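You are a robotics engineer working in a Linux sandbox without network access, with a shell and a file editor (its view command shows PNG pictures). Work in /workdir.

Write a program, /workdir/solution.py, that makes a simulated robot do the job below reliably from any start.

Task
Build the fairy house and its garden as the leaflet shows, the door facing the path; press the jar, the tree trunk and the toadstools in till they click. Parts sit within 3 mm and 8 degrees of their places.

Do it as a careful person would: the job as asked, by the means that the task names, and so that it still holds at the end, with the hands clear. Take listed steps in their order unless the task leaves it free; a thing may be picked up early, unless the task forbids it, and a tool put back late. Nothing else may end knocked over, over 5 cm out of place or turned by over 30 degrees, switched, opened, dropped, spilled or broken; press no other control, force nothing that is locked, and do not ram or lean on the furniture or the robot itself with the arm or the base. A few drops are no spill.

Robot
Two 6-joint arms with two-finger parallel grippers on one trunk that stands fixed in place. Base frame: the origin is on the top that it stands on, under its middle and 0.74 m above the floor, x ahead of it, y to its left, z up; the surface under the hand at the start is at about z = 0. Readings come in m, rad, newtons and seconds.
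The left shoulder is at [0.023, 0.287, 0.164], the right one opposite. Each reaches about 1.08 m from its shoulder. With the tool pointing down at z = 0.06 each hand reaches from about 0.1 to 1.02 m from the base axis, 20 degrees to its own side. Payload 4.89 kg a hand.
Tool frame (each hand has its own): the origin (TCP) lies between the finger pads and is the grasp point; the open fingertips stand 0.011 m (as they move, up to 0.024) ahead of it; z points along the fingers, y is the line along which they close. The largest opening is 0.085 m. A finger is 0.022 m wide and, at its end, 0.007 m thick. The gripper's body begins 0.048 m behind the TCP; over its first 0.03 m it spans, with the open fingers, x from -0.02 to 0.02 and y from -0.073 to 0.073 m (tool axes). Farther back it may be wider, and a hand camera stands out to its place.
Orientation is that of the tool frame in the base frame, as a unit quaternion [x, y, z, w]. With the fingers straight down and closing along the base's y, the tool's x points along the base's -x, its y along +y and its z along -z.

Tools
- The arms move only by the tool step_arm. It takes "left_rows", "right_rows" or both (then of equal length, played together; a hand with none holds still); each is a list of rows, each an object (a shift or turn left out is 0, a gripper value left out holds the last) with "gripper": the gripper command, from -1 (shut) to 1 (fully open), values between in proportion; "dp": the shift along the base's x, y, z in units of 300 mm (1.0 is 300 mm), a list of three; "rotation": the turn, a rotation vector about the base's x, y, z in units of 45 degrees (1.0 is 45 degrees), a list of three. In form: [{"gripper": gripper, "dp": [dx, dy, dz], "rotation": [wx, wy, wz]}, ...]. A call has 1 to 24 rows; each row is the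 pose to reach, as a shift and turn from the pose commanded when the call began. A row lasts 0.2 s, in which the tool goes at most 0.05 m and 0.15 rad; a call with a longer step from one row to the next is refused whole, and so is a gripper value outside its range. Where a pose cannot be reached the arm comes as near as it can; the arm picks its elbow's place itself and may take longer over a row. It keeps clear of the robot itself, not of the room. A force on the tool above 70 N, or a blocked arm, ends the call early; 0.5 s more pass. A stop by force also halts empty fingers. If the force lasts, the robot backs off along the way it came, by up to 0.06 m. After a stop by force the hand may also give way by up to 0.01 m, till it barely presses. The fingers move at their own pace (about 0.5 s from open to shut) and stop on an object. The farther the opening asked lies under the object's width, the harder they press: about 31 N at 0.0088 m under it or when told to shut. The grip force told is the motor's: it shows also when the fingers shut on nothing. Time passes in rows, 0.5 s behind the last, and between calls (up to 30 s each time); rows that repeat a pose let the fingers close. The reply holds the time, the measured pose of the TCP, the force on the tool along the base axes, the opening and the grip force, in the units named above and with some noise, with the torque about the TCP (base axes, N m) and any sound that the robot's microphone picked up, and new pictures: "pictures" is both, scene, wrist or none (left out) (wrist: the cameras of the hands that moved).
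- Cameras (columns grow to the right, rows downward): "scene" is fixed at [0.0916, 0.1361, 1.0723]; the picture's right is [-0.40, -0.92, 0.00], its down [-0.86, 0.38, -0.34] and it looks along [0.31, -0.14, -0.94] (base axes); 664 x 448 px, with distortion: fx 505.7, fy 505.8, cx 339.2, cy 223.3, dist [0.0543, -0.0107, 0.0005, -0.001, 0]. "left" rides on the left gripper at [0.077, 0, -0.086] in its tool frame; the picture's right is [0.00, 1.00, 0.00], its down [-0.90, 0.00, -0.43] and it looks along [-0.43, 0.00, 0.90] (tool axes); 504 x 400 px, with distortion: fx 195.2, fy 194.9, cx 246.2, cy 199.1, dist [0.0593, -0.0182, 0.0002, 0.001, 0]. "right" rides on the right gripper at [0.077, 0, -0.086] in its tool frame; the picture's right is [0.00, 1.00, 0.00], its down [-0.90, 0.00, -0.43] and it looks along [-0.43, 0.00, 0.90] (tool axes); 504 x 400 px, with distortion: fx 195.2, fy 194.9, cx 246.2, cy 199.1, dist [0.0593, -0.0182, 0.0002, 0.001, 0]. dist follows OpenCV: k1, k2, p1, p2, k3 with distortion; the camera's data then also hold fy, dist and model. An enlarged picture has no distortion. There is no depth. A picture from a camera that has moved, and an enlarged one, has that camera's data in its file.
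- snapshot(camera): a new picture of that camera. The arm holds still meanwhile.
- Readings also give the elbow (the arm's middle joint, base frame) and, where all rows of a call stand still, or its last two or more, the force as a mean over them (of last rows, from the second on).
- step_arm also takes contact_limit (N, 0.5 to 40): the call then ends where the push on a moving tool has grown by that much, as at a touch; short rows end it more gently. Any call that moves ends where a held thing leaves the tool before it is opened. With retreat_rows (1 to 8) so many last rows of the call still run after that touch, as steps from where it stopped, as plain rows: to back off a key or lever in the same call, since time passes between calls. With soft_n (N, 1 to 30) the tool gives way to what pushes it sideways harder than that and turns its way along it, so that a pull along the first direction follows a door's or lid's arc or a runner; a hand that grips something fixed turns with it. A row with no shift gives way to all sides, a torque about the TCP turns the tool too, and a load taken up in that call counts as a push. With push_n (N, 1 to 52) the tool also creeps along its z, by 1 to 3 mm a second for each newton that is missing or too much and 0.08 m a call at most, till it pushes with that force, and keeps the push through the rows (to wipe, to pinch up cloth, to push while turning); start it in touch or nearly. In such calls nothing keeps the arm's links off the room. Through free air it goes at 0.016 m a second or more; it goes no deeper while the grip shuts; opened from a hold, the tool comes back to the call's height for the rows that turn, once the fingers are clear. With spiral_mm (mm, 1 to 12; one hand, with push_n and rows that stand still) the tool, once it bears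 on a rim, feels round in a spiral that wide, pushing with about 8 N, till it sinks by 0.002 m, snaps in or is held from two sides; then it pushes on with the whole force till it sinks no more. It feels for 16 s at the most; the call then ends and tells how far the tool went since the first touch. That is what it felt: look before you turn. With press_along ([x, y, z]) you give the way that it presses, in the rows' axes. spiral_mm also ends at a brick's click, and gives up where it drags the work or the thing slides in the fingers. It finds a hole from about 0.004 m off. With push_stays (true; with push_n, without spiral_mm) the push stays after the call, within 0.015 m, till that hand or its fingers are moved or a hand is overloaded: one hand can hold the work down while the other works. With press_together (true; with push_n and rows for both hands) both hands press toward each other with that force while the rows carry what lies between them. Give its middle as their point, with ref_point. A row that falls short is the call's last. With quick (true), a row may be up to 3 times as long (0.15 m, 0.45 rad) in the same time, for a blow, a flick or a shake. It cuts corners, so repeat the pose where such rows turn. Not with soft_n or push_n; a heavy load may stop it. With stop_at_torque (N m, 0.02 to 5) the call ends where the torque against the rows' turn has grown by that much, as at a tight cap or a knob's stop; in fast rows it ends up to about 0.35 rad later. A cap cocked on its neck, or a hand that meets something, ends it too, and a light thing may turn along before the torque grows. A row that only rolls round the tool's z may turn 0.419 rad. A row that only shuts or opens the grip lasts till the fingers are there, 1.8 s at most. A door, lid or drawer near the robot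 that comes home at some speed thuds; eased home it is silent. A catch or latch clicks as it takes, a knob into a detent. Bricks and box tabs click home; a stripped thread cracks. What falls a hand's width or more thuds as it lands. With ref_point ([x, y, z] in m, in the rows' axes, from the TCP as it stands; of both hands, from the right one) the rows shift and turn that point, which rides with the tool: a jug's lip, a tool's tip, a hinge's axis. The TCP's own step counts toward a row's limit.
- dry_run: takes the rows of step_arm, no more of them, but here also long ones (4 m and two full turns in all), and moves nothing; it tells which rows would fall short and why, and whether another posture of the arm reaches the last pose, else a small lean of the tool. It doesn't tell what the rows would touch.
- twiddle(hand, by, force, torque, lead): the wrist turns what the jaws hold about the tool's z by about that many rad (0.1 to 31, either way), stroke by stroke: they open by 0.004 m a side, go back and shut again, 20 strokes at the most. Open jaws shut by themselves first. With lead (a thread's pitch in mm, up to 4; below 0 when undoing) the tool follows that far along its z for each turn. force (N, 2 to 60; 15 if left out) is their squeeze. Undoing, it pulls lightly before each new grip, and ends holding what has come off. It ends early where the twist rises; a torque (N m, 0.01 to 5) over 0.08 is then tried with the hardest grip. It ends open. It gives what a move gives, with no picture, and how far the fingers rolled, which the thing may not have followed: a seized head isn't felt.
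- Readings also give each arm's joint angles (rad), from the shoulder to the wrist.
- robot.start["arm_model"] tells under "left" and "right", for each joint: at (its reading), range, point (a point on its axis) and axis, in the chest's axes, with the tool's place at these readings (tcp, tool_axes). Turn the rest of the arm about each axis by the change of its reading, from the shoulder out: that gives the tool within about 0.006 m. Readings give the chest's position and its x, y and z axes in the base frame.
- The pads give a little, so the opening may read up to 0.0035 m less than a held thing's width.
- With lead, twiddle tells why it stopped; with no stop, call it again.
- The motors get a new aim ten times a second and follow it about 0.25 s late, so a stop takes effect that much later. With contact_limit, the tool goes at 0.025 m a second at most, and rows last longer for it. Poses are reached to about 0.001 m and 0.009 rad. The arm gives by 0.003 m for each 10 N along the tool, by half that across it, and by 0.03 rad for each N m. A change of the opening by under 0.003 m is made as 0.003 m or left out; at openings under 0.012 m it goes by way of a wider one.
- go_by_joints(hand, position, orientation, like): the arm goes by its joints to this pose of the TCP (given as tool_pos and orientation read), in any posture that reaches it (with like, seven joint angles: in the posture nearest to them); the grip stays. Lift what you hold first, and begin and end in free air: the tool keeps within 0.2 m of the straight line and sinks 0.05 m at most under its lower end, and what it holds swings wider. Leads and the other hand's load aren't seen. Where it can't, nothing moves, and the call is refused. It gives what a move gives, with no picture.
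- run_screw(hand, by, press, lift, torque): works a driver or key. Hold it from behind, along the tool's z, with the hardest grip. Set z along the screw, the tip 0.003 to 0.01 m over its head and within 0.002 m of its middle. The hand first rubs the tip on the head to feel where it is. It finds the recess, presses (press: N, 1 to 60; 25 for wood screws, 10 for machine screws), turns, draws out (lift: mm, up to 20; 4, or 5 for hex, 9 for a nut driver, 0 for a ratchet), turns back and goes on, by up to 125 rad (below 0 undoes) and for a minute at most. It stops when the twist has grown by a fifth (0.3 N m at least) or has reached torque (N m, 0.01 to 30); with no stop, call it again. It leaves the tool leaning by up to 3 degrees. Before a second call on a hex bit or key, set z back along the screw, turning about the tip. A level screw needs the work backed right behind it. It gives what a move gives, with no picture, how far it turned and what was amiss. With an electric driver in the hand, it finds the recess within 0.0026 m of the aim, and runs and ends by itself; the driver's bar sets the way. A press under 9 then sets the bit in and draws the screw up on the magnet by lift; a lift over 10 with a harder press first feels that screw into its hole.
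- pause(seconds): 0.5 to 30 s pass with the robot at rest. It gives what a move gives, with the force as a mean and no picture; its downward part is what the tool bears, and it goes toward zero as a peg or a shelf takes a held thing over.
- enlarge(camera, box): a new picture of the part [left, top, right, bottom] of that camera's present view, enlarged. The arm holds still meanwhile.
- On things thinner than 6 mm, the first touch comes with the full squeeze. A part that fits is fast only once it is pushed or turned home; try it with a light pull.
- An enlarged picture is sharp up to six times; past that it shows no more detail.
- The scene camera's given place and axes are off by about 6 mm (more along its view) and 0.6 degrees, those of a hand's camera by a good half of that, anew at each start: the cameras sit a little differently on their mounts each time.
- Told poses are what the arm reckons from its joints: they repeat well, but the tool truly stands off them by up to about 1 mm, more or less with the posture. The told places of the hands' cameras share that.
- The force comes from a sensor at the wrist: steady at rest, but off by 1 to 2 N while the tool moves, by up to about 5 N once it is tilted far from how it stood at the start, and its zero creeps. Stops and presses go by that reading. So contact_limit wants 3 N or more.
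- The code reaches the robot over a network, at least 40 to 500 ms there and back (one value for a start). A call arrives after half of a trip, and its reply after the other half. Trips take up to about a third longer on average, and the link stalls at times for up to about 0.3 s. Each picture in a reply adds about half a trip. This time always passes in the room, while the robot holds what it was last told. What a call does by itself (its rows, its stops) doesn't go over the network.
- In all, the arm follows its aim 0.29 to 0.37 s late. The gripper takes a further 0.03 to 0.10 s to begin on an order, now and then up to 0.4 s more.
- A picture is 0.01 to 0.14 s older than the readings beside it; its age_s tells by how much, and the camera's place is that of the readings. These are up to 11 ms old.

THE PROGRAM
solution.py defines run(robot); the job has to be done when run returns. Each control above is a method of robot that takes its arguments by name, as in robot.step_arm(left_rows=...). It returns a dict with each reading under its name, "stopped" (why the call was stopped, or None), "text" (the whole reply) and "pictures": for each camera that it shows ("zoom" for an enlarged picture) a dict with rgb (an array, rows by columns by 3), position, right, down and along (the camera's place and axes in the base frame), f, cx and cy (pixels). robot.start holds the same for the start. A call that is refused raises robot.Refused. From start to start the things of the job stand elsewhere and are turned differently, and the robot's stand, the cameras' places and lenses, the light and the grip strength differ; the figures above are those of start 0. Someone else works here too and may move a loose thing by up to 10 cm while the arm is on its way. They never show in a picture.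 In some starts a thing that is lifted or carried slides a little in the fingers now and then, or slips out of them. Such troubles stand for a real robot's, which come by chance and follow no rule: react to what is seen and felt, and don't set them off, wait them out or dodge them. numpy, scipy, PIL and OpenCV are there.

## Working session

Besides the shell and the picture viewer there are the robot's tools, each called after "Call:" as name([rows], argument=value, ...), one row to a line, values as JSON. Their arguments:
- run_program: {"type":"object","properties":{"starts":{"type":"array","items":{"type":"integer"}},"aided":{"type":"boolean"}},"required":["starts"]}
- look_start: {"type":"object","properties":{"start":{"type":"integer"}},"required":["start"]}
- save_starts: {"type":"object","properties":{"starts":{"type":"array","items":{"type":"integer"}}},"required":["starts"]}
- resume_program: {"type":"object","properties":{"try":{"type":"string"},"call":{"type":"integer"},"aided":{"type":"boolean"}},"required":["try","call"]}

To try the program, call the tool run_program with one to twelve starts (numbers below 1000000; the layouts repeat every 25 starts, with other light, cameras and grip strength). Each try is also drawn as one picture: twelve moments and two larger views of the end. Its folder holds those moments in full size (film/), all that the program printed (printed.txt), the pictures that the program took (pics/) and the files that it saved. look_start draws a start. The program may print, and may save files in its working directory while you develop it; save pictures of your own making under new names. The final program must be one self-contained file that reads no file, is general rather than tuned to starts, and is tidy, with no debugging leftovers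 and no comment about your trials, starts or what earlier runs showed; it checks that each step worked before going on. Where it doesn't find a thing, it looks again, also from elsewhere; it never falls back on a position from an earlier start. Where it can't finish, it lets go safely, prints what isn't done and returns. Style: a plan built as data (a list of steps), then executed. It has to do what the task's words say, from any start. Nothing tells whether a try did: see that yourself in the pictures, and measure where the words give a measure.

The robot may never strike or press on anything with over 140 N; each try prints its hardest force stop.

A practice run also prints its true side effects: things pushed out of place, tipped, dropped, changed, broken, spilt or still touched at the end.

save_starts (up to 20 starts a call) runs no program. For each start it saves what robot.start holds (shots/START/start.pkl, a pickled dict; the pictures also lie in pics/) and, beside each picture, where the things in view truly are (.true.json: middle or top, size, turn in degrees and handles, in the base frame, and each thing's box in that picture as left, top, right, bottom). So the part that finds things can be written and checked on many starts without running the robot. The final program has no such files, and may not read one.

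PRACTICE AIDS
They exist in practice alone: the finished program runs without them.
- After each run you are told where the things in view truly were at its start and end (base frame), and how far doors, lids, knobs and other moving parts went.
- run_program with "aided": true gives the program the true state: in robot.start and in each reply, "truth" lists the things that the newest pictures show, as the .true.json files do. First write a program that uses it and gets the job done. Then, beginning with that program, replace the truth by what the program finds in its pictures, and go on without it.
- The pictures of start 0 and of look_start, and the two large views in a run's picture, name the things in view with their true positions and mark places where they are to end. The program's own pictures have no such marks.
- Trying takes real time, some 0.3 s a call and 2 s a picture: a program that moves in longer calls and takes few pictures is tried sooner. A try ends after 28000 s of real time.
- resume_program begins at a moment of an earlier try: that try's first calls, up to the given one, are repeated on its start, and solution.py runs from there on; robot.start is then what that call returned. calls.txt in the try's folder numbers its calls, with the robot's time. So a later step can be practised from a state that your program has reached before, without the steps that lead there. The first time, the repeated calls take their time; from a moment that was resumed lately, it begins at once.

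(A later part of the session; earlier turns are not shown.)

```bash
cd /workdir; ls; wc -l src/*; cat build.sh; cat src/00_head.py src/10_shapes.py src/20_arm.py
```

```text
__pycache__
build.sh
dev
pics
runs
shots
solution.py
src
start0
   81 src/00_head.py
  153 src/10_shapes.py
  104 src/20_arm.py
  150 src/30_room.py
  135 src/40_motion.py
   32 src/45_colour.py
  109 src/50_view.py
  123 src/55_fit.py
  186 src/60_search.py
   45 src/65_label.py
  190 src/70_find.py
  144 src/75_grasp.py
  130 src/80_handle.py
  111 src/90_plan.py
 1693 total
#!/bin/bash
# build.sh [extra files...] : concatenates the modules
cd /workdir; cat src/*.py "$@" > solution.py; python3 -m py_compile solution.py && wc -l solution.py
"""Builds the fairy house and its garden in the leaflet's order.

Every part has a shape model.  The hand cameras fit these models to pictures, a planner
chooses a hand and a grasp that suit both the place where a part lies and its seat, and
each step is looked at afterwards and repeated until the part sits where it should.
Lengths are in metres, except in the tables that say millimetres; poses are 4x4 matrices.
"""
from collections import namedtuple
from contextlib import suppress
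from dataclasses import dataclass, replace
from functools import cached_property, lru_cache
from itertools import product

import cv2
import numpy as np
from numpy.linalg import inv, norm
from scipy import fft
from scipy.spatial import ConvexHull
from scipy.spatial.transform import Rotation

MM = 0.001
UP = np.array([0.0, 0.0, 1.0])


class Setback(Exception):
    """An action did not work out; the caller looks again and tries anew."""


# ---------------------------------------------------------------- geometry

def shift(x=0.0, y=0.0, z=0.0):
    pose = np.eye(4)
    pose[:3, 3] = x, y, z
    return pose


@lru_cache(maxsize=4096)
def turn(axis, degrees):
    pose = np.eye(4)
    pose[:3, :3] = Rotation.from_euler(axis, degrees, degrees=True).as_matrix()
    return pose


def twist(vector):
    """The pose for a shift (first three numbers) and a rotation vector (last three)."""
    pose = shift(*vector[:3])
    pose[:3, :3] = cv2.Rodrigues(np.array(vector[3:], float))[0]
    return pose


def moved(pose, points):
    return points @ np.swapaxes(pose[..., :3, :3], -1, -2) + pose[..., None, :3, 3]


def gap(start, end):
    """The shift and the rotation vector, in base axes, that lead from one pose to another."""
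    return end[:3, 3] - start[:3, 3], Rotation.from_matrix(end[:3, :3] @ start[:3, :3].T).as_rotvec()


def unit(vectors):
    return vectors / np.maximum(norm(vectors, axis=-1, keepdims=True), 1e-12)


def angle(a, b):
    return np.degrees(np.arccos(np.clip(np.sum(unit(a) * unit(b), axis=-1), -1, 1)))


def heading(vector):
    return float(np.degrees(np.arctan2(vector[1], vector[0])))


def direction(azimuth, lean):
    """The unit vector that leans away from the vertical towards an azimuth."""
    return (turn("z", azimuth) @ turn("y", lean))[:3, 2]


def tool_facing(yaw, pitch=0.0):
    """Fingers down, then leant about the closing line, then turned about the vertical."""
    return turn("z", yaw) @ turn("y", 180 + pitch)


# ---------------------------------------------------------------- shapes (millimetres)

@dataclass(eq=False)
class Piece:
    """A convex piece of one colour.  A piece with `faces` is a print on a surface that faces that way."""
    colour: str
    points: np.ndarray
    faces: np.ndarray = None

    @cached_property
    def planes(self):
        return np.unique(ConvexHull(self.points).equations.round(7), axis=0)

    @cached_property
    def middle(self):
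        return (self.points.min(axis=0) + self.points.max(axis=0)) / 2

    @cached_property
    def size(self):
        return np.ptp(self.points, axis=0).max()

    def contains(self, points, slack=0.0):
        return (points @ self.planes[:, :3].T + self.planes[:, 3] < slack).all(axis=-1)


def circle(count):
    angles = np.arange(count) * 2 * np.pi / count
    return np.c_[np.cos(angles), np.sin(angles)]


def lathe(colour, *profile, at=(0, 0)):
    """A solid of revolution from (radius, height) pairs."""
    rim = circle(48 if max(profile)[0] > 12 else 24)
    return Piece(colour, np.vstack([np.c_[at + r * rim, np.full(len(rim), h)] for r, h in profile]) * MM)


def arc(radius, height, middle, start=-90, end=90):
    """The (radius, height) pairs along an ellipse, between two latitudes."""
    return [(radius * np.cos(a), middle + height * np.sin(a)) for a in np.radians(np.linspace(start, end, 11))]


def solid(colour, corners):
    return Piece(colour, np.array(list(corners), float) * MM)


def picket(x):
    outline = [(-3.6, 11), (3.6, 11), (3.6, 39), (0, 44), (-3.6, 39)]
    return solid("white", [(x + across, y, z) for across, z in outline for y in (-3.15, 3.15)])


def plate(colour, length, width, height, corner):
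    rim = corner * circle(32)
    rim += np.sign(rim + 1e-6) * [length / 2 - corner, width / 2 - corner]
    return solid(colour, [(*p, z) for p in rim for z in (0, height)])


def spot(colour, radii, height, at=(0, 0), faces=UP):
    return Piece(colour, np.c_[at + circle(48) * radii, np.full(48, height)] * MM, faces)


def peg(radius, x=0):
    return lathe("peg", (radius - 0.8, 0), (radius, 1), (radius, 11), at=(x, 0))


def toadstool(colour):
    return [peg(4), lathe("cream", (6.5, 11), (5.5, 28)), lathe(colour, (13, 28), *arc(13, 12, 30, 0))]


def hoop(radius, height, tube):
    """A half ring of tube that stands in the x-z plane."""
    rings = [moved(shift(z=height) @ turn("y", -a), np.insert(tube * circle(16) + (radius, 0), 2, 0, axis=1))
             for a in range(0, 181, 20)]
    return [Piece("pink", np.vstack(pair) * MM) for pair in zip(rings, rings[1:])]


STOOL_SEATS = [(-58, -22), (58, -22), (78, 53)]
TRUNK_SEAT, RING = (-86, 54), (0, 30)
SMALL_HOLES = [(s * x, y) for s in (-1, 1) for x, y in [(17, -68), (50, -68), (94, -68), (107, -36), (107, 8)]]

SHAPES = {
    "slab": [plate("lawn", 240, 170, 22, 12.7)]
            + [spot("white", (9.35, 6.1), 22.5, (2 * (i % 2) - 1, -7 - 14 * i)) for i in range(6)]
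            + [spot("dark", 3.5, 22, at) for at in SMALL_HOLES]
            + [spot("dark", 4.5, 22, at) for at in STOOL_SEATS + [TRUNK_SEAT]]
            + [lathe("wood", (28.8, 22), (28.8, 32), at=RING), spot("dark", 25.5, 32, RING), spot("wood", 21.5, 32, RING)],
    "board": [plate("wood", 200, 240, 18, 6)],
    "leaflet": [solid("paper", [(x, y, z) for x in (-210, 210) for y, z in ((0, 0), (135, 265), (140, 263), (5, 0))])],
    "candle": [lathe("white", (17.9, 0), (17.9, 17.5), (17, 19)),
               lathe("yellow", (3, 19), (4.3, 23.5), (3.2, 30.5), (0.3, 37.5))],
    "jar": [lathe("cream", (29, 15), (29, 75.5)), spot("white", 29, 75.5), spot("white", 29, 15, faces=-UP),
            lathe("glass", (25, 0), (25, 15)), lathe("glass", (29, 75.5), (27, 78))],
    "yellow toadstool": toadstool("yellow"),
    "red toadstool": toadstool("red"),
    "trunk": [peg(4), lathe("bark", (8.5, 11), (6.5, 51)), lathe("peg", (3, 51), (3, 70), (2.2, 71))],
    "crown": [lathe("leaf", *arc(21.4, 22.9, 19, -56, 56)), spot("dark", 3.4, 38), spot("dark", 3.4, 0, faces=-UP)],
    "bird": [peg(3), lathe("blue", *arc(8, 9, 18.8, -60)), lathe("blue", *arc(5.5, 5.5, 29), at=(0, -1)),
             solid("blue", [(x, y, z + d) for x in (-3, 3) for y, z in ((5, 19), (13.4, 22.6)) for d in (-1, 1)]),
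             solid("yellow", [(0, -11, 29)] + [(x, -5, 29 + z) for x, z in 1.8 * circle(4)])],
    "roof": [lathe("red", (43.1, 0), (42.2, 5), (39.7, 10), (36, 16), (31, 22), (24, 27), (14, 31), (8, 33)),
             lathe("grey", (10.5, 31), (10.5, 50)), spot("dark", 3.4, 50)],
    "pot": [peg(3), lathe("clay", (7.5, 11), (6.8, 26)), lathe("clay", (8, 26), (8, 30)), spot("grey", 5.5, 30)],
    "fence": [peg(3, -22), peg(3, 22)] + [picket(x) for x in range(-22, 23, 11)]
             + [solid("white", product((-29, 29), (-2, 2), (h - 2, h + 2))) for h in (19.8, 33)],
    "arch": [peg(3, -17), peg(3, 17)] + hoop(17, 47.7, 4.3)
            + [lathe("pink", (4.3, 11), (4.3, 47.7), at=(x, 0)) for x in (-17, 17)],
}
SUPPORTS = ("slab", "board", "leaflet")
PEG_LENGTH = 0.011


@dataclass(eq=False)
class Thing:
    name: str
    kind: str
    pose: np.ndarray = None         # None while it is not known, or the thing is in a hand
    lost_at: np.ndarray = None
    built: bool = False
    clicked: bool = False
    facing_known: bool = True

    @property
    def pieces(self):
        return SHAPES[self.kind]

    @cached_property
    def points(self):
        return np.vstack([piece.points for piece in self.pieces])

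    @cached_property
    def middle(self):
        return (self.points.min(axis=0) + self.points.max(axis=0)) / 2

    @cached_property
    def radius(self):
        return norm(self.points - self.middle, axis=1).max()

    @property
    def centre(self):
        return moved(self.pose, self.middle)[0]

    @property
    def top(self):
        return moved(self.pose, self.points[:, 2].max() * UP)[0]

    def upright(self, pose):
        """The pose with a slight lean taken out."""
        axis = pose[:3, 2] * np.sign(pose[2, 2])
        if angle(axis, UP) > 7:
            return pose
        middle = shift(*moved(pose, self.middle)[0])
        return middle @ twist(np.r_[0, 0, 0, np.cross(axis, UP)]) @ inv(middle) @ pose


# ---------------------------------------------------------------- arms and grippers

SHOULDER = np.array([0.06, -0.42, 0.164])      # of the right arm; the left arm is its mirror image
UPPER_ARM, FOREARM, WRIST_SIDE, WRIST_STEP, WRIST_TO_TCP = 0.425, 0.392, 0.134, 0.1, 0.242
JOINT_RANGES = np.array([(-2.0, 2.0), (-1.5, 1.85), (0.35, 2.8), (-1.05, 4.65), (0.35, 2.8), (-2.95, 2.95)])
MIRROR = {"right": np.diag([1.0, 1, 1, 1]), "left": np.diag([1.0, -1, 1, 1])}
OTHER = {"right": "left", "left": "right"}
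WIDEST = 0.085
CAMERA = shift(0.077, 0, -0.0855) @ turn("y", -25.65) @ turn("z", 90)


def arm_plane(swing):
    """The forward and the sideways direction of the plane in which the arm bends."""
    cos, sin = np.cos(swing), np.sin(swing)
    return np.stack([cos, sin, 0 * cos], -1), np.stack([-sin, cos, 0 * cos], -1)


def joints_for(hand, tools):
    """The joint angles for tool poses; not-a-number where a pose is out of reach."""
    tools = MIRROR[hand] @ tools @ MIRROR[hand]
    x, z = tools[..., :3, 0], tools[..., :3, 2]
    wrist = tools[..., :3, 3] - WRIST_TO_TCP * z - SHOULDER
    with np.errstate(invalid="ignore"):
        out = norm(wrist[..., :2], axis=-1)
        swing = np.arctan2(wrist[..., 1], wrist[..., 0]) - np.arcsin(WRIST_SIDE / np.where(out > 0.16, out, np.nan))
        ahead, side = arm_plane(swing)
        lean = np.arctan2(-np.sum(z * ahead, -1), -z[..., 2])
        step = np.cos(lean)[..., None] * ahead - np.sin(lean)[..., None] * UP
        reach = wrist - WRIST_STEP * step
        far, high = np.sum(reach * ahead, -1), reach[..., 2]
        elbow = np.arccos((far ** 2 + high ** 2 - UPPER_ARM ** 2 - FOREARM ** 2) / (2 * UPPER_ARM * FOREARM))
        lift = np.arctan2(far, high) - np.arctan2(FOREARM * np.sin(elbow), UPPER_ARM + FOREARM * np.cos(elbow))
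        roll = np.arctan2(np.sum(x * np.cross(step, z), -1), -np.sum(x * step, -1))
        joints = np.stack([swing, lift, elbow, lift + elbow - lean, np.arccos(np.sum(z * side, -1)), roll], -1)
    within = ((joints >= JOINT_RANGES[:, 0]) & (joints <= JOINT_RANGES[:, 1])).all(axis=-1)
    return np.where(within[..., None], joints, np.nan)


def posture(hand, joints):
    """The tool poses for joint angles, and balls (x, y, z, radius) round the arm's root and its outer end."""
    swing, lift, elbow, bend, sway, roll = joints.T[..., None]
    ahead, side = arm_plane(swing[:, 0])
    upper = np.sin(lift) * ahead + np.cos(lift) * UP
    fore = np.sin(lift + elbow) * ahead + np.cos(lift + elbow) * UP
    lean = lift + elbow - bend
    step = np.cos(lean) * ahead - np.sin(lean) * UP
    z = np.cos(sway) * side - np.sin(sway) * (np.cos(lean) * UP + np.sin(lean) * ahead)
    x = np.sin(roll) * np.cross(step, z) - np.cos(roll) * step
    y = np.cross(z, x)
    base = SHOULDER + 0 * z
    knee = base + UPPER_ARM * upper + FOREARM * fore
    wrist = knee + WRIST_SIDE * side + WRIST_STEP * step
    tcp = wrist + WRIST_TO_TCP * z
    tools = np.tile(np.eye(4), (len(z), 1, 1))
    tools[:, :3] = np.stack([x, y, z, tcp], -1)

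    def balls(*rods):
        chain = [np.c_[a + t * (b - a), np.full(len(z), r)] for a, b, r, n in rods for t in np.linspace(0, 1, n)]
        return np.stack(chain, axis=1) @ MIRROR[hand]

    root = balls((base - 0.13 * UP, base + 0.02 * UP, 0.06, 5), (base + 0.038 * side, base + 0.158 * side, 0.06, 4),
                 (base + 0.138 * side, base + 0.138 * side + UPPER_ARM * upper, 0.05, 14))
    end = balls((knee - FOREARM * fore, knee - 0.03 * fore, 0.042, 10), (knee - 0.013 * side, knee + 0.127 * side, 0.04, 5),
                (wrist - 0.11 * step, wrist + 0.01 * step, 0.04, 4), (wrist - 0.02 * z, tcp - 0.09 * z, 0.04, 7),
                (tcp - 0.07 * z - 0.055 * y, tcp - 0.07 * z + 0.055 * y, 0.02, 4),
                (tcp - 0.05 * y, tcp + 0.05 * y, 0.015, 4), (tcp + 0.08 * x - 0.093 * z, tcp, 0.025, 1))
    return MIRROR[hand] @ tools @ MIRROR[hand], root, end


def apart(balls, others):
    """The least distance between two sets of balls."""
    between = norm(balls[..., :, None, :3] - others[..., None, :, :3], axis=-1)
    return (between - balls[..., :, None, 3] - others[..., None, :, 3]).min(axis=(-1, -2))


def fingertip(opening):
    """How far the fingertips stand ahead of the TCP."""
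    return float(np.sqrt(0.0571 ** 2 - (opening / 2 - 0.005) ** 2)) - 0.0321


def skin(xs, ys, zs, pitch):
    """Points on the faces of a box, and on those of its mirror image on the other finger's side."""
    axes = [np.linspace(a, b, int(np.ceil(abs(b - a) / pitch)) + 1) for a, b in (xs, ys, zs)]
    points = np.array(list(product(*axes)))
    points = points[((points == points.min(axis=0)) | (points == points.max(axis=0))).any(axis=1)]
    return [points, points * (1, -1, 1)]


Gripper = namedtuple("Gripper", "fingers body pieces")


@lru_cache(maxsize=None)
def gripper(opening):
    """Points on the fingers and on the rest of the hand, and the pieces that its own camera sees."""
    inner, tip = opening / 2, fingertip(opening)
    fingers = (skin((-0.011, 0.011), (inner, inner + 0.0075), (tip - 0.006, tip), 0.004)
               + skin((-0.011, 0.011), (inner, inner + 0.015), (tip - 0.038, tip - 0.008), 0.005))
    links = (skin((-0.016, 0.016), (inner, inner + 0.03), (tip - 0.055, tip - 0.042), 0.01)
             + skin((-0.02, 0.02), (0.0, 0.04 + opening / 2.6), (-0.08, -0.045), 0.012))
    camera = skin((0.062, 0.094), (0.0, 0.022), (-0.112, -0.078), 0.012)
    barrel = [np.c_[0.038 * circle(20), np.full(20, z)] for z in np.arange(-0.15, -0.06, 0.012)]
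    return Gripper(np.vstack(fingers), np.vstack(links + camera + barrel), [Piece("hand", p) for p in fingers + links])
```

```bash
cd /workdir; cat src/30_room.py src/40_motion.py
```

```text
# ---------------------------------------------------------------- what the arms must keep clear of

CELL, MAP_CORNER, MAP_SIZE = 0.002, np.array([-0.3, -0.9]), (600, 950)
NEAREST_WALL, WALL_BEHIND_LEAFLET, SIDE_WALL = 0.685, 0.225, -0.69
SHELF_DEPTH, SHELF_HEIGHT = 0.235, 0.585
ABOVE_LEAFLET, ABOVE_PARTS = 0.28, 0.115
CAMERA_POLE = np.array([(x, 0.0, z, 0.06) for x in (-0.03, 0.02) for z in np.arange(0, 1.0, 0.06)])
FINGER_ROOM = (0.002, 0.004, 0.006, 0.010)
UNDERSIDE = np.array([direction(a, lean) for a in range(0, 360, 45) for lean in (90, 135)] + [-UP])


class Relief:
    """A height map of the given things.  Whatever stays above it can also rise straight up."""

    def __init__(self, things):
        self.heights = np.zeros(MAP_SIZE, np.float32)
        self.grown = {0: self.heights}
        for thing in things:
            for piece in thing.pieces:
                if piece.faces is None:
                    self.add(piece, thing.pose)

    def add(self, piece, pose):
        corners = (moved(pose, piece.points)[:, :2] - MAP_CORNER) / CELL
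        low = np.clip(np.floor(corners.min(axis=0)), 0, MAP_SIZE).astype(int)
        high = np.clip(np.ceil(corners.max(axis=0)) + 1, 0, MAP_SIZE).astype(int)
        window = slice(low[0], high[0]), slice(low[1], high[1])
        planes = piece.planes @ inv(pose)
        room = -(np.moveaxis(np.mgrid[window], 0, -1) * CELL + MAP_CORNER) @ planes[:, :2].T - planes[:, 3]
        upper = planes[:, 2] > 1e-6
        top = (room[..., upper] / planes[upper, 2]).min(axis=-1)
        bottom = (room[..., ~upper] / np.minimum(planes[~upper, 2], -1e-6)).max(axis=-1)
        self.heights[window] = np.maximum(self.heights[window], np.where(bottom <= top, top, 0))

    def at(self, points, margin=0.0):
        """The greatest height within a margin of each point."""
        cells = round(margin / CELL)
        if cells not in self.grown:
            disc = np.hypot(*np.mgrid[-cells:cells + 1, -cells:cells + 1]) <= cells + 0.45
            self.grown[cells] = cv2.dilate(self.heights, disc.astype(np.uint8))
        index = np.clip(np.rint((points[..., :2] - MAP_CORNER) / CELL).astype(int), 0, np.subtract(MAP_SIZE, 1))
        return self.grown[cells][index[..., 0], index[..., 1]]

    def below(self, points, margin, height):
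        """Whether each set of points keeps a margin to the sides and a height above everything."""
        return (points[..., 2] >= self.at(points, margin) + height).all(axis=-1)


class Room:
    """The things whose places are known, the walls, and the robot itself."""

    def __init__(self, things):
        self.things = {thing.name: thing for thing in things}
        self.parts = [thing for thing in things if thing.kind not in SUPPORTS]
        self.slab, self.leaflet = self.things["slab"], self.things["leaflet"]
        self.held = None
        self.resting_arm = {}
        self.reliefs = {}

    def known(self, but=None):
        return [thing for thing in self.things.values() if thing.pose is not None and thing is not but]

    def missing(self):
        return [part for part in self.parts if part.pose is None and part is not self.held]

    def relief_of(self, things):
        key = b"".join(thing.pose.tobytes() for thing in things)
        if key not in self.reliefs:
            self.reliefs = dict(list(self.reliefs.items())[-2:])
            self.reliefs[key] = Relief(things)
        return self.reliefs[key]

    def relief(self, but=None):
        return self.relief_of(self.known(but))

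    def ground(self):
        return self.relief_of([thing for thing in self.known() if thing.kind in SUPPORTS])

    def reachable(self, hand, tools):
        """Whether the arm can take each tool pose, clear of the robot, the walls, the shelf and the things."""
        joints = joints_for(hand, tools)
        free = ~np.isnan(joints[:, 0])
        if free.any():
            _, root, end = posture(hand, joints[free])
            wall = max(NEAREST_WALL, 0 if self.leaflet.pose is None else self.leaflet.pose[0, 3] + WALL_BEHIND_LEAFLET)
            x, y, z, radius = np.moveaxis(np.concatenate([root, end], axis=1), -1, 0)
            shelf = (x + radius > wall - SHELF_DEPTH) & (z + radius > SHELF_HEIGHT)
            good = ~(shelf | (x + radius > wall - 0.02) | (y - radius < SIDE_WALL)).any(axis=1)
            good &= apart(end[:, 4:], root) > 0.034
            good &= apart(end, np.vstack([CAMERA_POLE, self.resting_arm[OTHER[hand]]])) > 0.04
            links = end[:, :24, None]
            under = (links[..., :3] + links[..., 3:] * UNDERSIDE).reshape(len(end), -1, 3)
            free[free] = good & self.relief().below(under, 0.016, 0.012)
        return free

    def finger_room(self, hand, tools, opening, but=None):
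        """The sideways room that the fingers have in each tool pose; 0 where the pose is not possible."""
        fingers, body, _ = gripper(round(opening, 3))
        relief = self.relief(but)
        free = ~np.isnan(joints_for(hand, tools)[:, 0])
        free[free] = relief.below(moved(tools[free], fingers), FINGER_ROOM[0], 0.0012)
        free[free] = relief.below(moved(tools[free], body), 0.006, 0.005)
        free[free] = self.reachable(hand, tools[free])
        room = np.zeros(len(tools))
        points = moved(tools[free], fingers)
        room[free] = np.max([margin * relief.below(points, margin, 0.0012) for margin in FINGER_ROOM], axis=0)
        return room

    def aloft(self, hand, tools, opening, load=None):
        """Whether the hand, with the points of what it carries, is well clear of everything in each pose."""
        points = moved(tools, np.vstack(gripper(round(opening, 3))[:2] + (() if load is None else (load,))))
        floor = ABOVE_LEAFLET if self.leaflet.pose is None else ABOVE_PARTS if self.missing() else 0
        free = self.relief().below(points, 0.016, 0.015) & (points[..., 2].min(axis=-1, initial=1) > floor)
        free[free] = self.reachable(hand, tools[free])
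        return free

    def hover(self, hand, tool, opening, load=None):
        """The lowest pose straight above a tool pose in which the hand is well clear of everything."""
        tools = np.array([shift(z=height) @ tool for height in np.arange(0.016, 0.3, 0.004)])
        for tool in tools[self.aloft(hand, tools, opening, load)]:
            return shift(z=0.002) @ tool
        raise Setback("there is no room for the hand above the place")

    def in_sight(self, hand, tools, target, radius):
        """Whether the arms leave the hand's camera a free view of a ball, from each of some reachable tool poses."""
        along = np.linspace(0, 0.9, 10)[:, None]
        cone = target + along * ((tools @ CAMERA)[:, None, :3, 3] - target)
        cone = np.concatenate([cone, np.broadcast_to(min(radius, 0.03) * (1 - along), (len(tools), 10, 1))], axis=-1)
        _, root, end = posture(hand, joints_for(hand, tools))
        return np.min([apart(cone, balls) for balls in (root, end[:, :19], self.resting_arm[OTHER[hand]])], axis=0) > 0

    def free_spots(self, thing, count):
        """Level places, well apart, where the thing can be put down with the most room round it."""
        relief, middle = self.relief(thing), self.slab.centre
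        spots = np.array(list(product(np.arange(0.18, self.leaflet.pose[0, 3], 0.015),
                                      middle[1] + np.arange(-0.36, 0.36, 0.015), [0.0])))
        spots[:, 2] = relief.at(spots)
        radii = np.arange(0.004, 0.11, 0.008)
        rises = relief.at(spots[:, None, None] + radii[:, None, None] * np.c_[circle(48), np.zeros(48)], 0.004)
        rises = rises - spots[:, 2, None, None]
        level = (np.abs(rises[:, radii < thing.radius + 0.01]) < 0.001).all(axis=(1, 2)) & (spots[:, 2] < 0.025)
        crowding = np.clip(rises.max(axis=2) / 0.03, 0, 1) @ (0.004 / radii)
        cost = 3 * crowding + 2 * norm(spots - thing.centre, axis=1) + 2 * norm(spots - middle, axis=1)
        chosen = []
        for spot in spots[level][np.argsort(cost[level])]:
            if len(chosen) < count and all(norm(spot - other) > 0.05 for other in chosen):
                chosen.append(spot)
        return chosen


# ---------------------------------------------------------------- moving the arms

PARKED = {"left": shift(0.38, 0.58, 0.27) @ tool_facing(0), "right": shift(0.38, -0.52, 0.27) @ tool_facing(0)}
ROW_SHIFT, ROW_TURN, ROWS_A_CALL = 0.04, 0.135, 20
TOUCH = 4.5


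def line(start, end, step=ROW_SHIFT):
    """Evenly spaced poses after `start`, up to `end`."""
    offset, spin = gap(start, end)
    count = int(max(1, np.ceil(norm(offset) / step), np.ceil(norm(spin) / ROW_TURN)))
    origin = shift(*start[:3, 3])
    return np.array([origin @ twist(np.r_[offset, spin] * t) @ inv(origin) @ start
                     for t in np.arange(1, count + 1) / count])


def swing(hand, start, end, fineness=1):
    """Poses after `start`, up to `end`, for an even motion of the joints; None if either is out of reach."""
    first, last = joints_for(hand, np.array([start, end]))
    if np.isnan(first + last).any():
        return None

    def poses(count):
        return posture(hand, np.linspace(first, last, count + 1))[0]

    trial = poses(12)
    longest = max(max(norm(offset) / ROW_SHIFT, norm(spin) / ROW_TURN) for offset, spin in map(gap, trial, trial[1:]))
    return poses(fineness * int(np.ceil(max(12 * longest, np.abs(last - first).max() / 0.2, 1))))[1:]


def raised(pose, height):
    return shift(z=max(0.0, height - pose[2, 3])) @ pose


class Arms:
    """Moves one arm at a time while the other is parked."""

    def __init__(self, robot, room):
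        self.robot, self.room = robot, room
        self.reading = robot.start
        self.active = None
        self.load = None
        for hand, pose in PARKED.items():
            room.resting_arm[hand] = np.concatenate(posture(hand, joints_for(hand, pose[None]))[1:], axis=1)[0]

    def tool(self, hand):
        pose = shift(*self.reading[hand + "_tool_pos"])
        pose[:3, :3] = Rotation.from_quat(self.reading[hand + "_orientation"]).as_matrix()
        return pose

    def opening(self, hand):
        return float(np.clip(self.reading[hand + "_width"], 0, WIDEST))

    def step(self, hand, poses, **options):
        """Runs one call's worth of poses, and tells why it was stopped, if it was."""
        rows = [{"dp": list(offset / 0.3), "rotation": list(spin / (np.pi / 4))}
                for offset, spin in (gap(self.tool(hand), pose) for pose in poses)]
        return self.send(hand, rows, **options)

    def send(self, hand, rows, **options):
        try:
            self.reading = self.robot.step_arm(**{hand + "_rows": rows}, **options)
        except self.robot.Refused as refusal:
            raise Setback(f"the robot refused a move ({refusal})")
        return self.reading["stopped"]

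    def follow(self, hand, poses):
        """Moves through free air."""
        for part in np.array_split(poses, int(np.ceil(len(poses) / ROWS_A_CALL))):
            stopped = self.step(hand, [*part, part[-1]])
            if stopped or norm(gap(self.tool(hand), part[-1])[0]) > 0.008:
                raise Setback(stopped or "the arm fell short of its aim")

    def straight(self, hand, pose, step=ROW_SHIFT):
        self.follow(hand, line(self.tool(hand), pose, step))

    def lower(self, hand, pose):
        """Goes down to a pose until something is touched, slowly at the end; gives the height still to go."""
        near = shift(z=min(0.012, self.tool(hand)[2, 3] - pose[2, 3])) @ pose
        poses = np.r_[line(self.tool(hand), near, 0.005), line(near, pose, 0.002)]
        for part in np.array_split(poses, int(np.ceil(len(poses) / ROWS_A_CALL))):
            if self.step(hand, [*part, part[-1]], contact_limit=TOUCH):
                break
        return self.tool(hand)[2, 3] - pose[2, 3]

    def push(self, hand, force, **options):
        """Pushes straight down, and tells whether something clicked."""
        self.send(hand, [{}] * 5, push_n=force, press_along=[0, 0, -1], **options)
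        return any(line.startswith("heard") and ("snap" in line or "click" in line)
                   for line in self.reading["text"].splitlines())

    def grip(self, hand, opening):
        if abs(opening - self.opening(hand)) > 0.002:
            self.send(hand, [{"gripper": float(np.clip(2 * opening / WIDEST - 1, -1, 1))}])

    def route(self, hand, start, end):
        """The lowest free way: straight up, across, straight down.  None if there is none."""
        low = min(start[2, 3], end[2, 3])
        for height in np.arange(low, 0.46, 0.025):
            a, b = raised(start, height), raised(end, height)
            across = swing(hand, a, b, fineness=3)
            if (across is not None and self.room.aloft(hand, np.r_[[a], across], self.opening(hand), self.load).all()
                    and self.room.reachable(hand, np.r_[line(start, a), line(end, b)]).all()):
                legs = [(start, line(start, a)), (a, swing(hand, a, b)), (b, line(b, end))]
                return [poses for first, poses in legs if not np.allclose(first, poses[-1], atol=3e-4)]
        return None

    def take(self, hand):
        if self.active not in (None, hand):
            self.park()
        self.active = hand

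    def go(self, hand, end):
        self.take(hand)
        legs = self.route(hand, self.tool(hand), end)
        for x, height in product((0.38, 0.3), (0.26, 0.36)):
            if legs is None:
                between = MIRROR[hand] @ shift(x, -0.16, height) @ tool_facing(0) @ MIRROR[hand]
                halves = self.route(hand, self.tool(hand), between), self.route(hand, between, end)
                legs = None if None in halves else halves[0] + halves[1]
        if legs is None:
            raise Setback("there is no free way for the arm")
        for poses in legs:
            self.follow(hand, poses)

    def park(self):
        if self.active:
            self.go(self.active, PARKED[self.active])
            self.active = None

    def clear_the_table(self):
        for hand, parked in PARKED.items():
            self.straight(hand, parked)
```

```bash
cd /workdir; cat src/45_colour.py src/50_view.py src/55_fit.py
```

```text
# ---------------------------------------------------------------- colours

# Mean and spread of redness, blueness and brightness, as `tints` measures them.
COLOURS = {
    "table": ((-0.03, -0.03, 0.05), (0.05, 0.055, 0.33)),
    "wood": ((0.24, -0.31, -0.07), (0.055, 0.08, 0.3)),
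    "lawn": ((-0.35, -0.55, -0.15), (0.07, 0.08, 0.33)),
    "white": ((0.03, -0.04, 0.48), (0.05, 0.055, 0.28)),
    "cream": ((0.06, -0.14, 0.28), (0.05, 0.055, 0.28)),
    "clay": ((0.56, -0.46, -0.4), (0.1, 0.15, 0.45)),
    "bark": ((0.27, -0.18, -0.88), (0.07, 0.08, 0.3)),
    "dark": ((-0.2, -0.3, -1.5), (0.3, 0.3, 0.45)),
    "leaf": ((-0.48, -0.62, -0.6), (0.2, 0.15, 0.38)),
    "red": ((1.0, -0.1, -0.35), (0.25, 0.12, 0.4)),
    "yellow": ((0.18, -0.95, 0.1), (0.08, 0.28, 0.33)),
    "blue": ((-0.67, 0.25, -0.16), (0.22, 0.08, 0.35)),
    "pink": ((0.57, 0.19, 0.09), (0.1, 0.08, 0.35)),
}
COLOUR_INDEX = {name: index for index, name in enumerate(COLOURS)}
COLOUR_INDEX.update(grey=COLOUR_INDEX["table"], paper=COLOUR_INDEX["white"], peg=COLOUR_INDEX["wood"])
MEANS, SPREADS = np.array(list(COLOURS.values()), np.float32).swapaxes(0, 1)
GROUNDS = [COLOUR_INDEX[name] for name in ("table", "wood", "lawn")]
PASSES_FOR = np.eye(len(COLOURS), dtype=np.float32)      # white takes on the tint of what is near it
PASSES_FOR[[COLOUR_INDEX["cream"], COLOUR_INDEX["table"]], COLOUR_INDEX["white"]] = 0.8, 0.3
OPPONENT = np.array([[0.33, 1.0, -0.5], [0.34, -1.0, -0.5], [0.33, 0.0, 1.0]], np.float32)


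def tints(rgb):
    red, green, blue = np.moveaxis(np.log(rgb + np.float32(8)), -1, 0)
    return np.stack([red - green, blue - green, (red + green + blue) / 3], axis=-1)


# ---------------------------------------------------------------- taking pictures

PICTURE = np.array([504, 400])
LEANS = [direction(azimuth, lean) for lean in (14, 27, 45) for azimuth in range(0, 360, 30)] + [UP]
LOOKS = np.array([tool_facing(yaw, pitch) for yaw in range(-180, 180, 20) for pitch in (-30, -15, 0, 15, 30, 45)])


class View:
    """An undistorted picture from a hand's camera, with the pose of the camera and of the hand."""

    def __init__(self, picture, hand, mount, tool, opening):
        self.rgb = np.asarray(picture["rgb"], np.uint8)
        self.focal, self.middle = picture["f"], np.array([picture["cx"], picture["cy"]])
        self.told = shift(*picture["position"])
        self.told[:3, :3] = np.c_[picture["right"], picture["down"], picture["along"]]
        self.camera = self.told @ mount
        self.hand, self.tool, self.opening = hand, tool, opening
        self.smooth = cv2.GaussianBlur(self.rgb.astype(np.float32), (0, 0), 0.9)
        self.size = np.array(self.rgb.shape[1::-1])
        self.spread = np.degrees(np.arctan(norm(self.size) / 2 / self.focal))
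        self.cast = np.zeros(3, np.float32)
        self.balance(self.smooth[::8, ::8].reshape(-1, 3))

    def balance(self, sample):
        """Finds the picture's colour cast and exposure from the large surfaces in it."""
        self.cast[2] = np.median(tints(sample)[:, 2])
        for _ in range(3):
            chances = self.likeness(sample)[:, GROUNDS, None]
            off = tints(sample)[:, None] - self.cast - MEANS[GROUNDS]
            self.cast += np.sum(chances * off, axis=(0, 1)) / (chances.sum() + 0.1 * len(sample))

    @property
    def eye(self):
        return self.camera[:3, 3]

    def project(self, points):
        local = (points - self.eye) @ self.camera[:3, :3]
        return local[..., :2] / np.maximum(local[..., 2:], 0.01) * self.focal + self.middle

    def shows(self, pixels, border=2):
        return ((pixels > border) & (pixels < self.size - 1 - border)).all(axis=-1)

    def ray(self, pixels):
        return np.insert((pixels - self.middle) / self.focal, 2, 1.0, axis=-1) @ self.camera[:3, :3].T

    def likeness(self, rgb):
        """For each pixel, the chance that it shows each of the colours."""
        seen, weights = tints(rgb).reshape(-1, 3) - self.cast, SPREADS ** -2
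        off = seen ** 2 @ weights.T - 2 * seen @ (MEANS * weights).T + np.sum(MEANS ** 2 * weights, axis=1)
        odds = (1 + off / 6) ** -4.5 / SPREADS.prod(axis=1)
        return (odds @ PASSES_FOR / odds.sum(axis=1, keepdims=True)).reshape(*rgb.shape[:-1], -1)


class Eyes:
    def __init__(self, robot, arms):
        self.robot, self.arms, self.room = robot, arms, arms.room
        self.mounts = {hand: np.eye(4) for hand in PARKED}

    def shoot(self, hand, target, radius):
        """An enlarged picture of the ball round a target, from where the hand is."""
        lens, tool = self.robot.start["pictures"][hand], self.arms.tool(hand)
        local = moved(inv(tool @ CAMERA), target)[0]
        half = np.clip(lens["f"] * radius / local[2], PICTURE[1] / 12, PICTURE[1] / 2) * PICTURE / PICTURE[1]
        middle = np.clip(local[:2] / local[2] * lens["f"] + (lens["cx"], lens["cy"]), half, PICTURE - half)
        box = [int(round(edge)) for edge in (*(middle - half), *(middle + half))]
        picture = self.robot.enlarge(camera=hand, box=box)["pictures"]["zoom"]
        return View(picture, hand, self.mounts[hand], tool, self.arms.opening(hand))

    def viewpoint(self, hand, target, radius, distance, taken=(), lean=27, thing=None):
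        """A free tool pose for seeing a target: from a new side, at about this lean, and with little travel."""
        sides = np.array(LEANS)
        cost = np.abs(angle(sides, UP) - lean) / 15
        for view in taken:
            cost = cost + np.maximum(0, 48 - angle(sides, view.eye - target)) / 6
        sight = target + sides[:, None] * np.arange(0.012, 0.25, 0.004)[:, None]
        cost = cost + 3 * sum(~self.room.relief(thing).below(sight, margin, 0) for margin in (0, 0.01))
        tools, costs = [], []
        for (way, way_cost), farther in product(zip(sides, cost), (0, 0.03, 0.06, 0.1)):
            cameras = shift(*(target + way * (distance + farther))) @ LOOKS @ shift(*-CAMERA[:3, 3])
            local = -way @ (cameras @ CAMERA)[:, :3, :3]
            spread = np.degrees(np.arctan(radius / (distance + farther)))
            across, down = np.degrees(np.arctan2(local[:, :2], local[:, 2:])).T
            framed = (down + min(spread, 22) < 6) & (down > -32) & (np.abs(across) < max(40 - spread, 14))
            tools.append(cameras[framed])
            costs.append((way_cost + 20 * farther + np.abs(across) / 40 + np.abs(down + 14) / 40)[framed])
        tools, costs = np.concatenate(tools), np.concatenate(costs)
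        travel = joints_for(hand, tools) - joints_for(hand, self.arms.tool(hand))
        costs = costs + np.nan_to_num(norm(travel, axis=1), nan=99) + angle(tools[:, :3, 2], -UP) / 40
        for batch in np.array_split(np.argsort(costs), len(costs) // 50 + 1):
            for opening in (WIDEST, 0):
                batch = batch[self.room.aloft(hand, tools[batch], opening)]
            for best in batch[self.room.in_sight(hand, tools[batch], target, radius)] if len(batch) else ():
                return tools[best], costs[best]
        return None, np.inf

    def look(self, hand, target, radius, distance=0.22, **wishes):
        """Goes to a viewpoint and takes a picture; the other hand takes over if this one cannot get there."""
        tool, cost = self.viewpoint(hand, target, radius, distance, **wishes)
        if cost > 9:
            other_tool, other_cost = self.viewpoint(OTHER[hand], target, radius, distance, **wishes)
            if other_cost + 4 < cost:
                hand, tool = OTHER[hand], other_tool
        if tool is None:
            raise Setback("no camera can be brought to see the place")
        self.arms.go(hand, tool)
        self.arms.grip(hand, WIDEST)
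        return self.shoot(hand, target, radius)


# ---------------------------------------------------------------- fitting shapes to pictures

Stroke = namedtuple("Stroke", "depth piece points own")
Fit = namedtuple("Fit", "pose mount support")
FREELY = np.array([0.01, 0.01, 0.01, 0.3, 0.3, 0.3])
FLATLY = np.array([0.01, 0.01, 1e-6, 1e-6, 1e-6, 0.1])


def strokes(view, pieces, pose, own, others=()):
    """The pieces to be painted: not glass, not those sunk into other things, and no prints that face away."""
    found, depth = [], None
    for piece in pieces:
        middle = moved(pose, piece.middle)[0]
        if piece.faces is None:
            sunk = any(host.faces is None and host.size > piece.size and host.contains(local)
                       for other in others if norm(other.centre - middle) < other.radius
                       for local in moved(inv(other.pose), middle) for host in other.pieces)
            depth = None if sunk or piece.colour == "glass" else 9.0 if piece.size > 0.15 else norm(middle - view.eye)
        if depth is not None and (piece.faces is None or unit(view.eye - middle) @ pose[:3, :3] @ piece.faces > 0.3):
            found.append(Stroke(depth, piece, moved(pose, piece.points), own))
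    return found


def surroundings(view, others):
    """The strokes for the hand and for the other things in a view."""
    near = [other for other in others
            if angle(other.centre - view.eye, view.ray(view.size / 2)) < view.spread + 70 * other.radius / norm(other.centre - view.eye)]
    return (strokes(view, gripper(round(view.opening, 3)).pieces, view.tool, False)
            + [stroke for other in near for stroke in strokes(view, other.pieces, other.pose, False, set(near) - {other})])


def paint(layers, project, size):
    """Paints strokes from far to near; gives the image of their numbers (-1 for none) and their outlines."""
    layers = sorted(layers, key=lambda stroke: -stroke.depth)
    image, hulls = np.full(size[::-1], -1, np.int16), []
    for number, stroke in enumerate(layers):
        pixels = np.clip(project(stroke.points), -2e4, 2e4)
        hulls.append(cv2.convexHull(pixels.astype(np.float32), returnPoints=False)[:, 0])
        cv2.fillConvexPoly(image, np.rint(pixels[hulls[-1]] * 16).astype(np.int32), number, shift=4)
    return layers, image, hulls


def outline(layers, view):
    """Points on the visible outlines of a thing's own strokes, their outward normals and their colours."""
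    layers, image, hulls = paint(layers, view.project, view.size)
    colours = np.array([stroke.piece.colour for stroke in layers] + ["none"])
    points, normals, inks = [np.zeros((0, 3))], [np.zeros((0, 2))], [colours[:0]]
    for number, (stroke, hull) in enumerate(zip(layers, hulls)):
        if not stroke.own or len(hull) < 3:
            continue
        corners = stroke.points[np.r_[hull, hull[0]]]
        sides = np.diff(view.project(corners), axis=0)
        run = np.r_[0, np.cumsum(norm(sides, axis=1))]
        along = np.interp(np.linspace(0, run[-1], int(min(run[-1] / 4 + 4, 400)), endpoint=False), run, np.arange(len(run)))
        index = along.astype(int)
        spots = corners[index] + (along - index)[:, None] * (corners[index + 1] - corners[index])
        outward, pixels = unit(sides[index] @ [[0, -1], [1, 0]]), view.project(spots)
        inner, outer = (image[tuple(np.clip(np.rint(pixels + reach * outward), 0, view.size - 1).astype(int).T[::-1])]
                        for reach in (-1.2, 2))
        seen = view.shows(pixels) & (inner == number) & (outer < number) & (colours[outer] != stroke.piece.colour)
        points.append(spots[seen])
        normals.append(outward[seen])
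        inks.append(colours[inner[seen]])
    return np.vstack(points), np.vstack(normals), np.concatenate(inks)


def find_edges(view, pixels, normals, inks, reach):
    """How far along its normal the picture's edge lies from each outline pixel, and how clear that edge is."""
    steps = np.linspace(-1, 1, 2 * int(min(reach + 3, 24)) + 1) * (reach + 3)
    track = (pixels[:, None] + steps[:, None] * normals[:, None]).astype(np.float32)
    profile = cv2.remap(view.smooth, track, None, cv2.INTER_LINEAR, borderMode=cv2.BORDER_REPLICATE)
    slope = norm(np.gradient(profile @ OPPONENT, axis=1), axis=-1) / (profile.mean(axis=(1, 2))[:, None] + 25)
    own = np.take_along_axis(view.likeness(profile), np.array([COLOUR_INDEX[ink] for ink in inks])[:, None, None], -1)[..., 0]
    wide = np.pad(own, ((0, 0), (3, 3)), mode="edge")
    worth = slope * (0.25 + np.maximum(wide[:, :-6] - wide[:, 6:], -0.2)) * np.exp(-0.5 * (steps / reach * 1.3) ** 2)
    worth[:, 1:-1] *= (slope[:, 1:-1] >= slope[:, :-2]) & (slope[:, 1:-1] >= slope[:, 2:])
    best, rows = worth[:, 1:-1].argmax(axis=1) + 1, np.arange(len(pixels))
    before, peak, after = (slope[rows, best + k] for k in (-1, 0, 1))
    fraction = np.clip(0.5 * (before - after) / np.minimum(before - 2 * peak + after, -1e-9), -0.5, 0.5)
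    return steps[best] + fraction * (steps[1] - steps[0]), np.clip(worth[rows, best] / 0.02, 0, 1)


def refine(thing, pose, views, others, leeway=FREELY, frame=None, reaches=(4, 3, 2, 1.2, 0.8, 0.8), mount_leeway=1e-6):
    """Moves a thing's outline onto the edges in the views.

    `leeway` is how far it may be expected to shift along and turn about the axes of `frame`;
    `mount_leeway` is the same for the camera on its mount.  Gives the pose, the mount's change,
    and the share of the outline that has a clear edge under it.
    """
    frame = shift(*moved(pose, thing.middle)[0]) if frame is None else frame
    stiffness = np.r_[leeway, np.broadcast_to(mount_leeway, 6)] ** -2.0
    change, start, cameras, support = np.zeros(12), pose, [view.camera for view in views], 0.0
    settings = [surroundings(view, others) for view in views]
    for reach in reaches:
        rows, misses, weights, scales = [], [], [], []
        for view, setting in zip(views, settings):
            points, normals, inks = outline(setting + strokes(view, thing.pieces, pose, True, others), view)
            if len(points) == 0:
                continue
            local = moved(inv(view.camera), points)
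            density = view.focal / local[:, 2]
            miss, clear = find_edges(view, view.project(points), normals, inks, max(reach * MM * density.mean(), 2.0))
            pull = np.c_[normals, -np.sum(normals * local[:, :2], axis=1) / local[:, 2]]
            framed = pull @ view.camera[:3, :3].T @ frame[:3, :3]
            rows.append(np.c_[framed, np.cross(moved(inv(frame), points), framed), -pull, -np.cross(local, pull)])
            misses.append(miss / density)
            weights.append(clear)
            scales.append(np.maximum(0.3 * reach * MM, 0.6 / density))
        if not rows:
            break
        rows, misses, weights, scales = map(np.concatenate, (rows, misses, weights, scales))
        step = np.zeros(12)
        for _ in range(6):
            trust = weights / (1 + ((misses - rows @ step) / scales) ** 2) / (3 * scales) ** 2
            step = np.linalg.solve(rows.T * trust @ rows + np.diag(stiffness), rows.T * trust @ misses - stiffness * change)
        change += step
        support = float(np.sum(weights * (np.abs(misses - rows @ step) < 2 * scales)) / max(len(weights), 40))
        pose = frame @ twist(change[:6]) @ inv(frame) @ start
        for view, camera in zip(views, cameras):
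            view.camera = camera @ twist(change[6:])
    return Fit(pose, twist(change[6:]), support)
```

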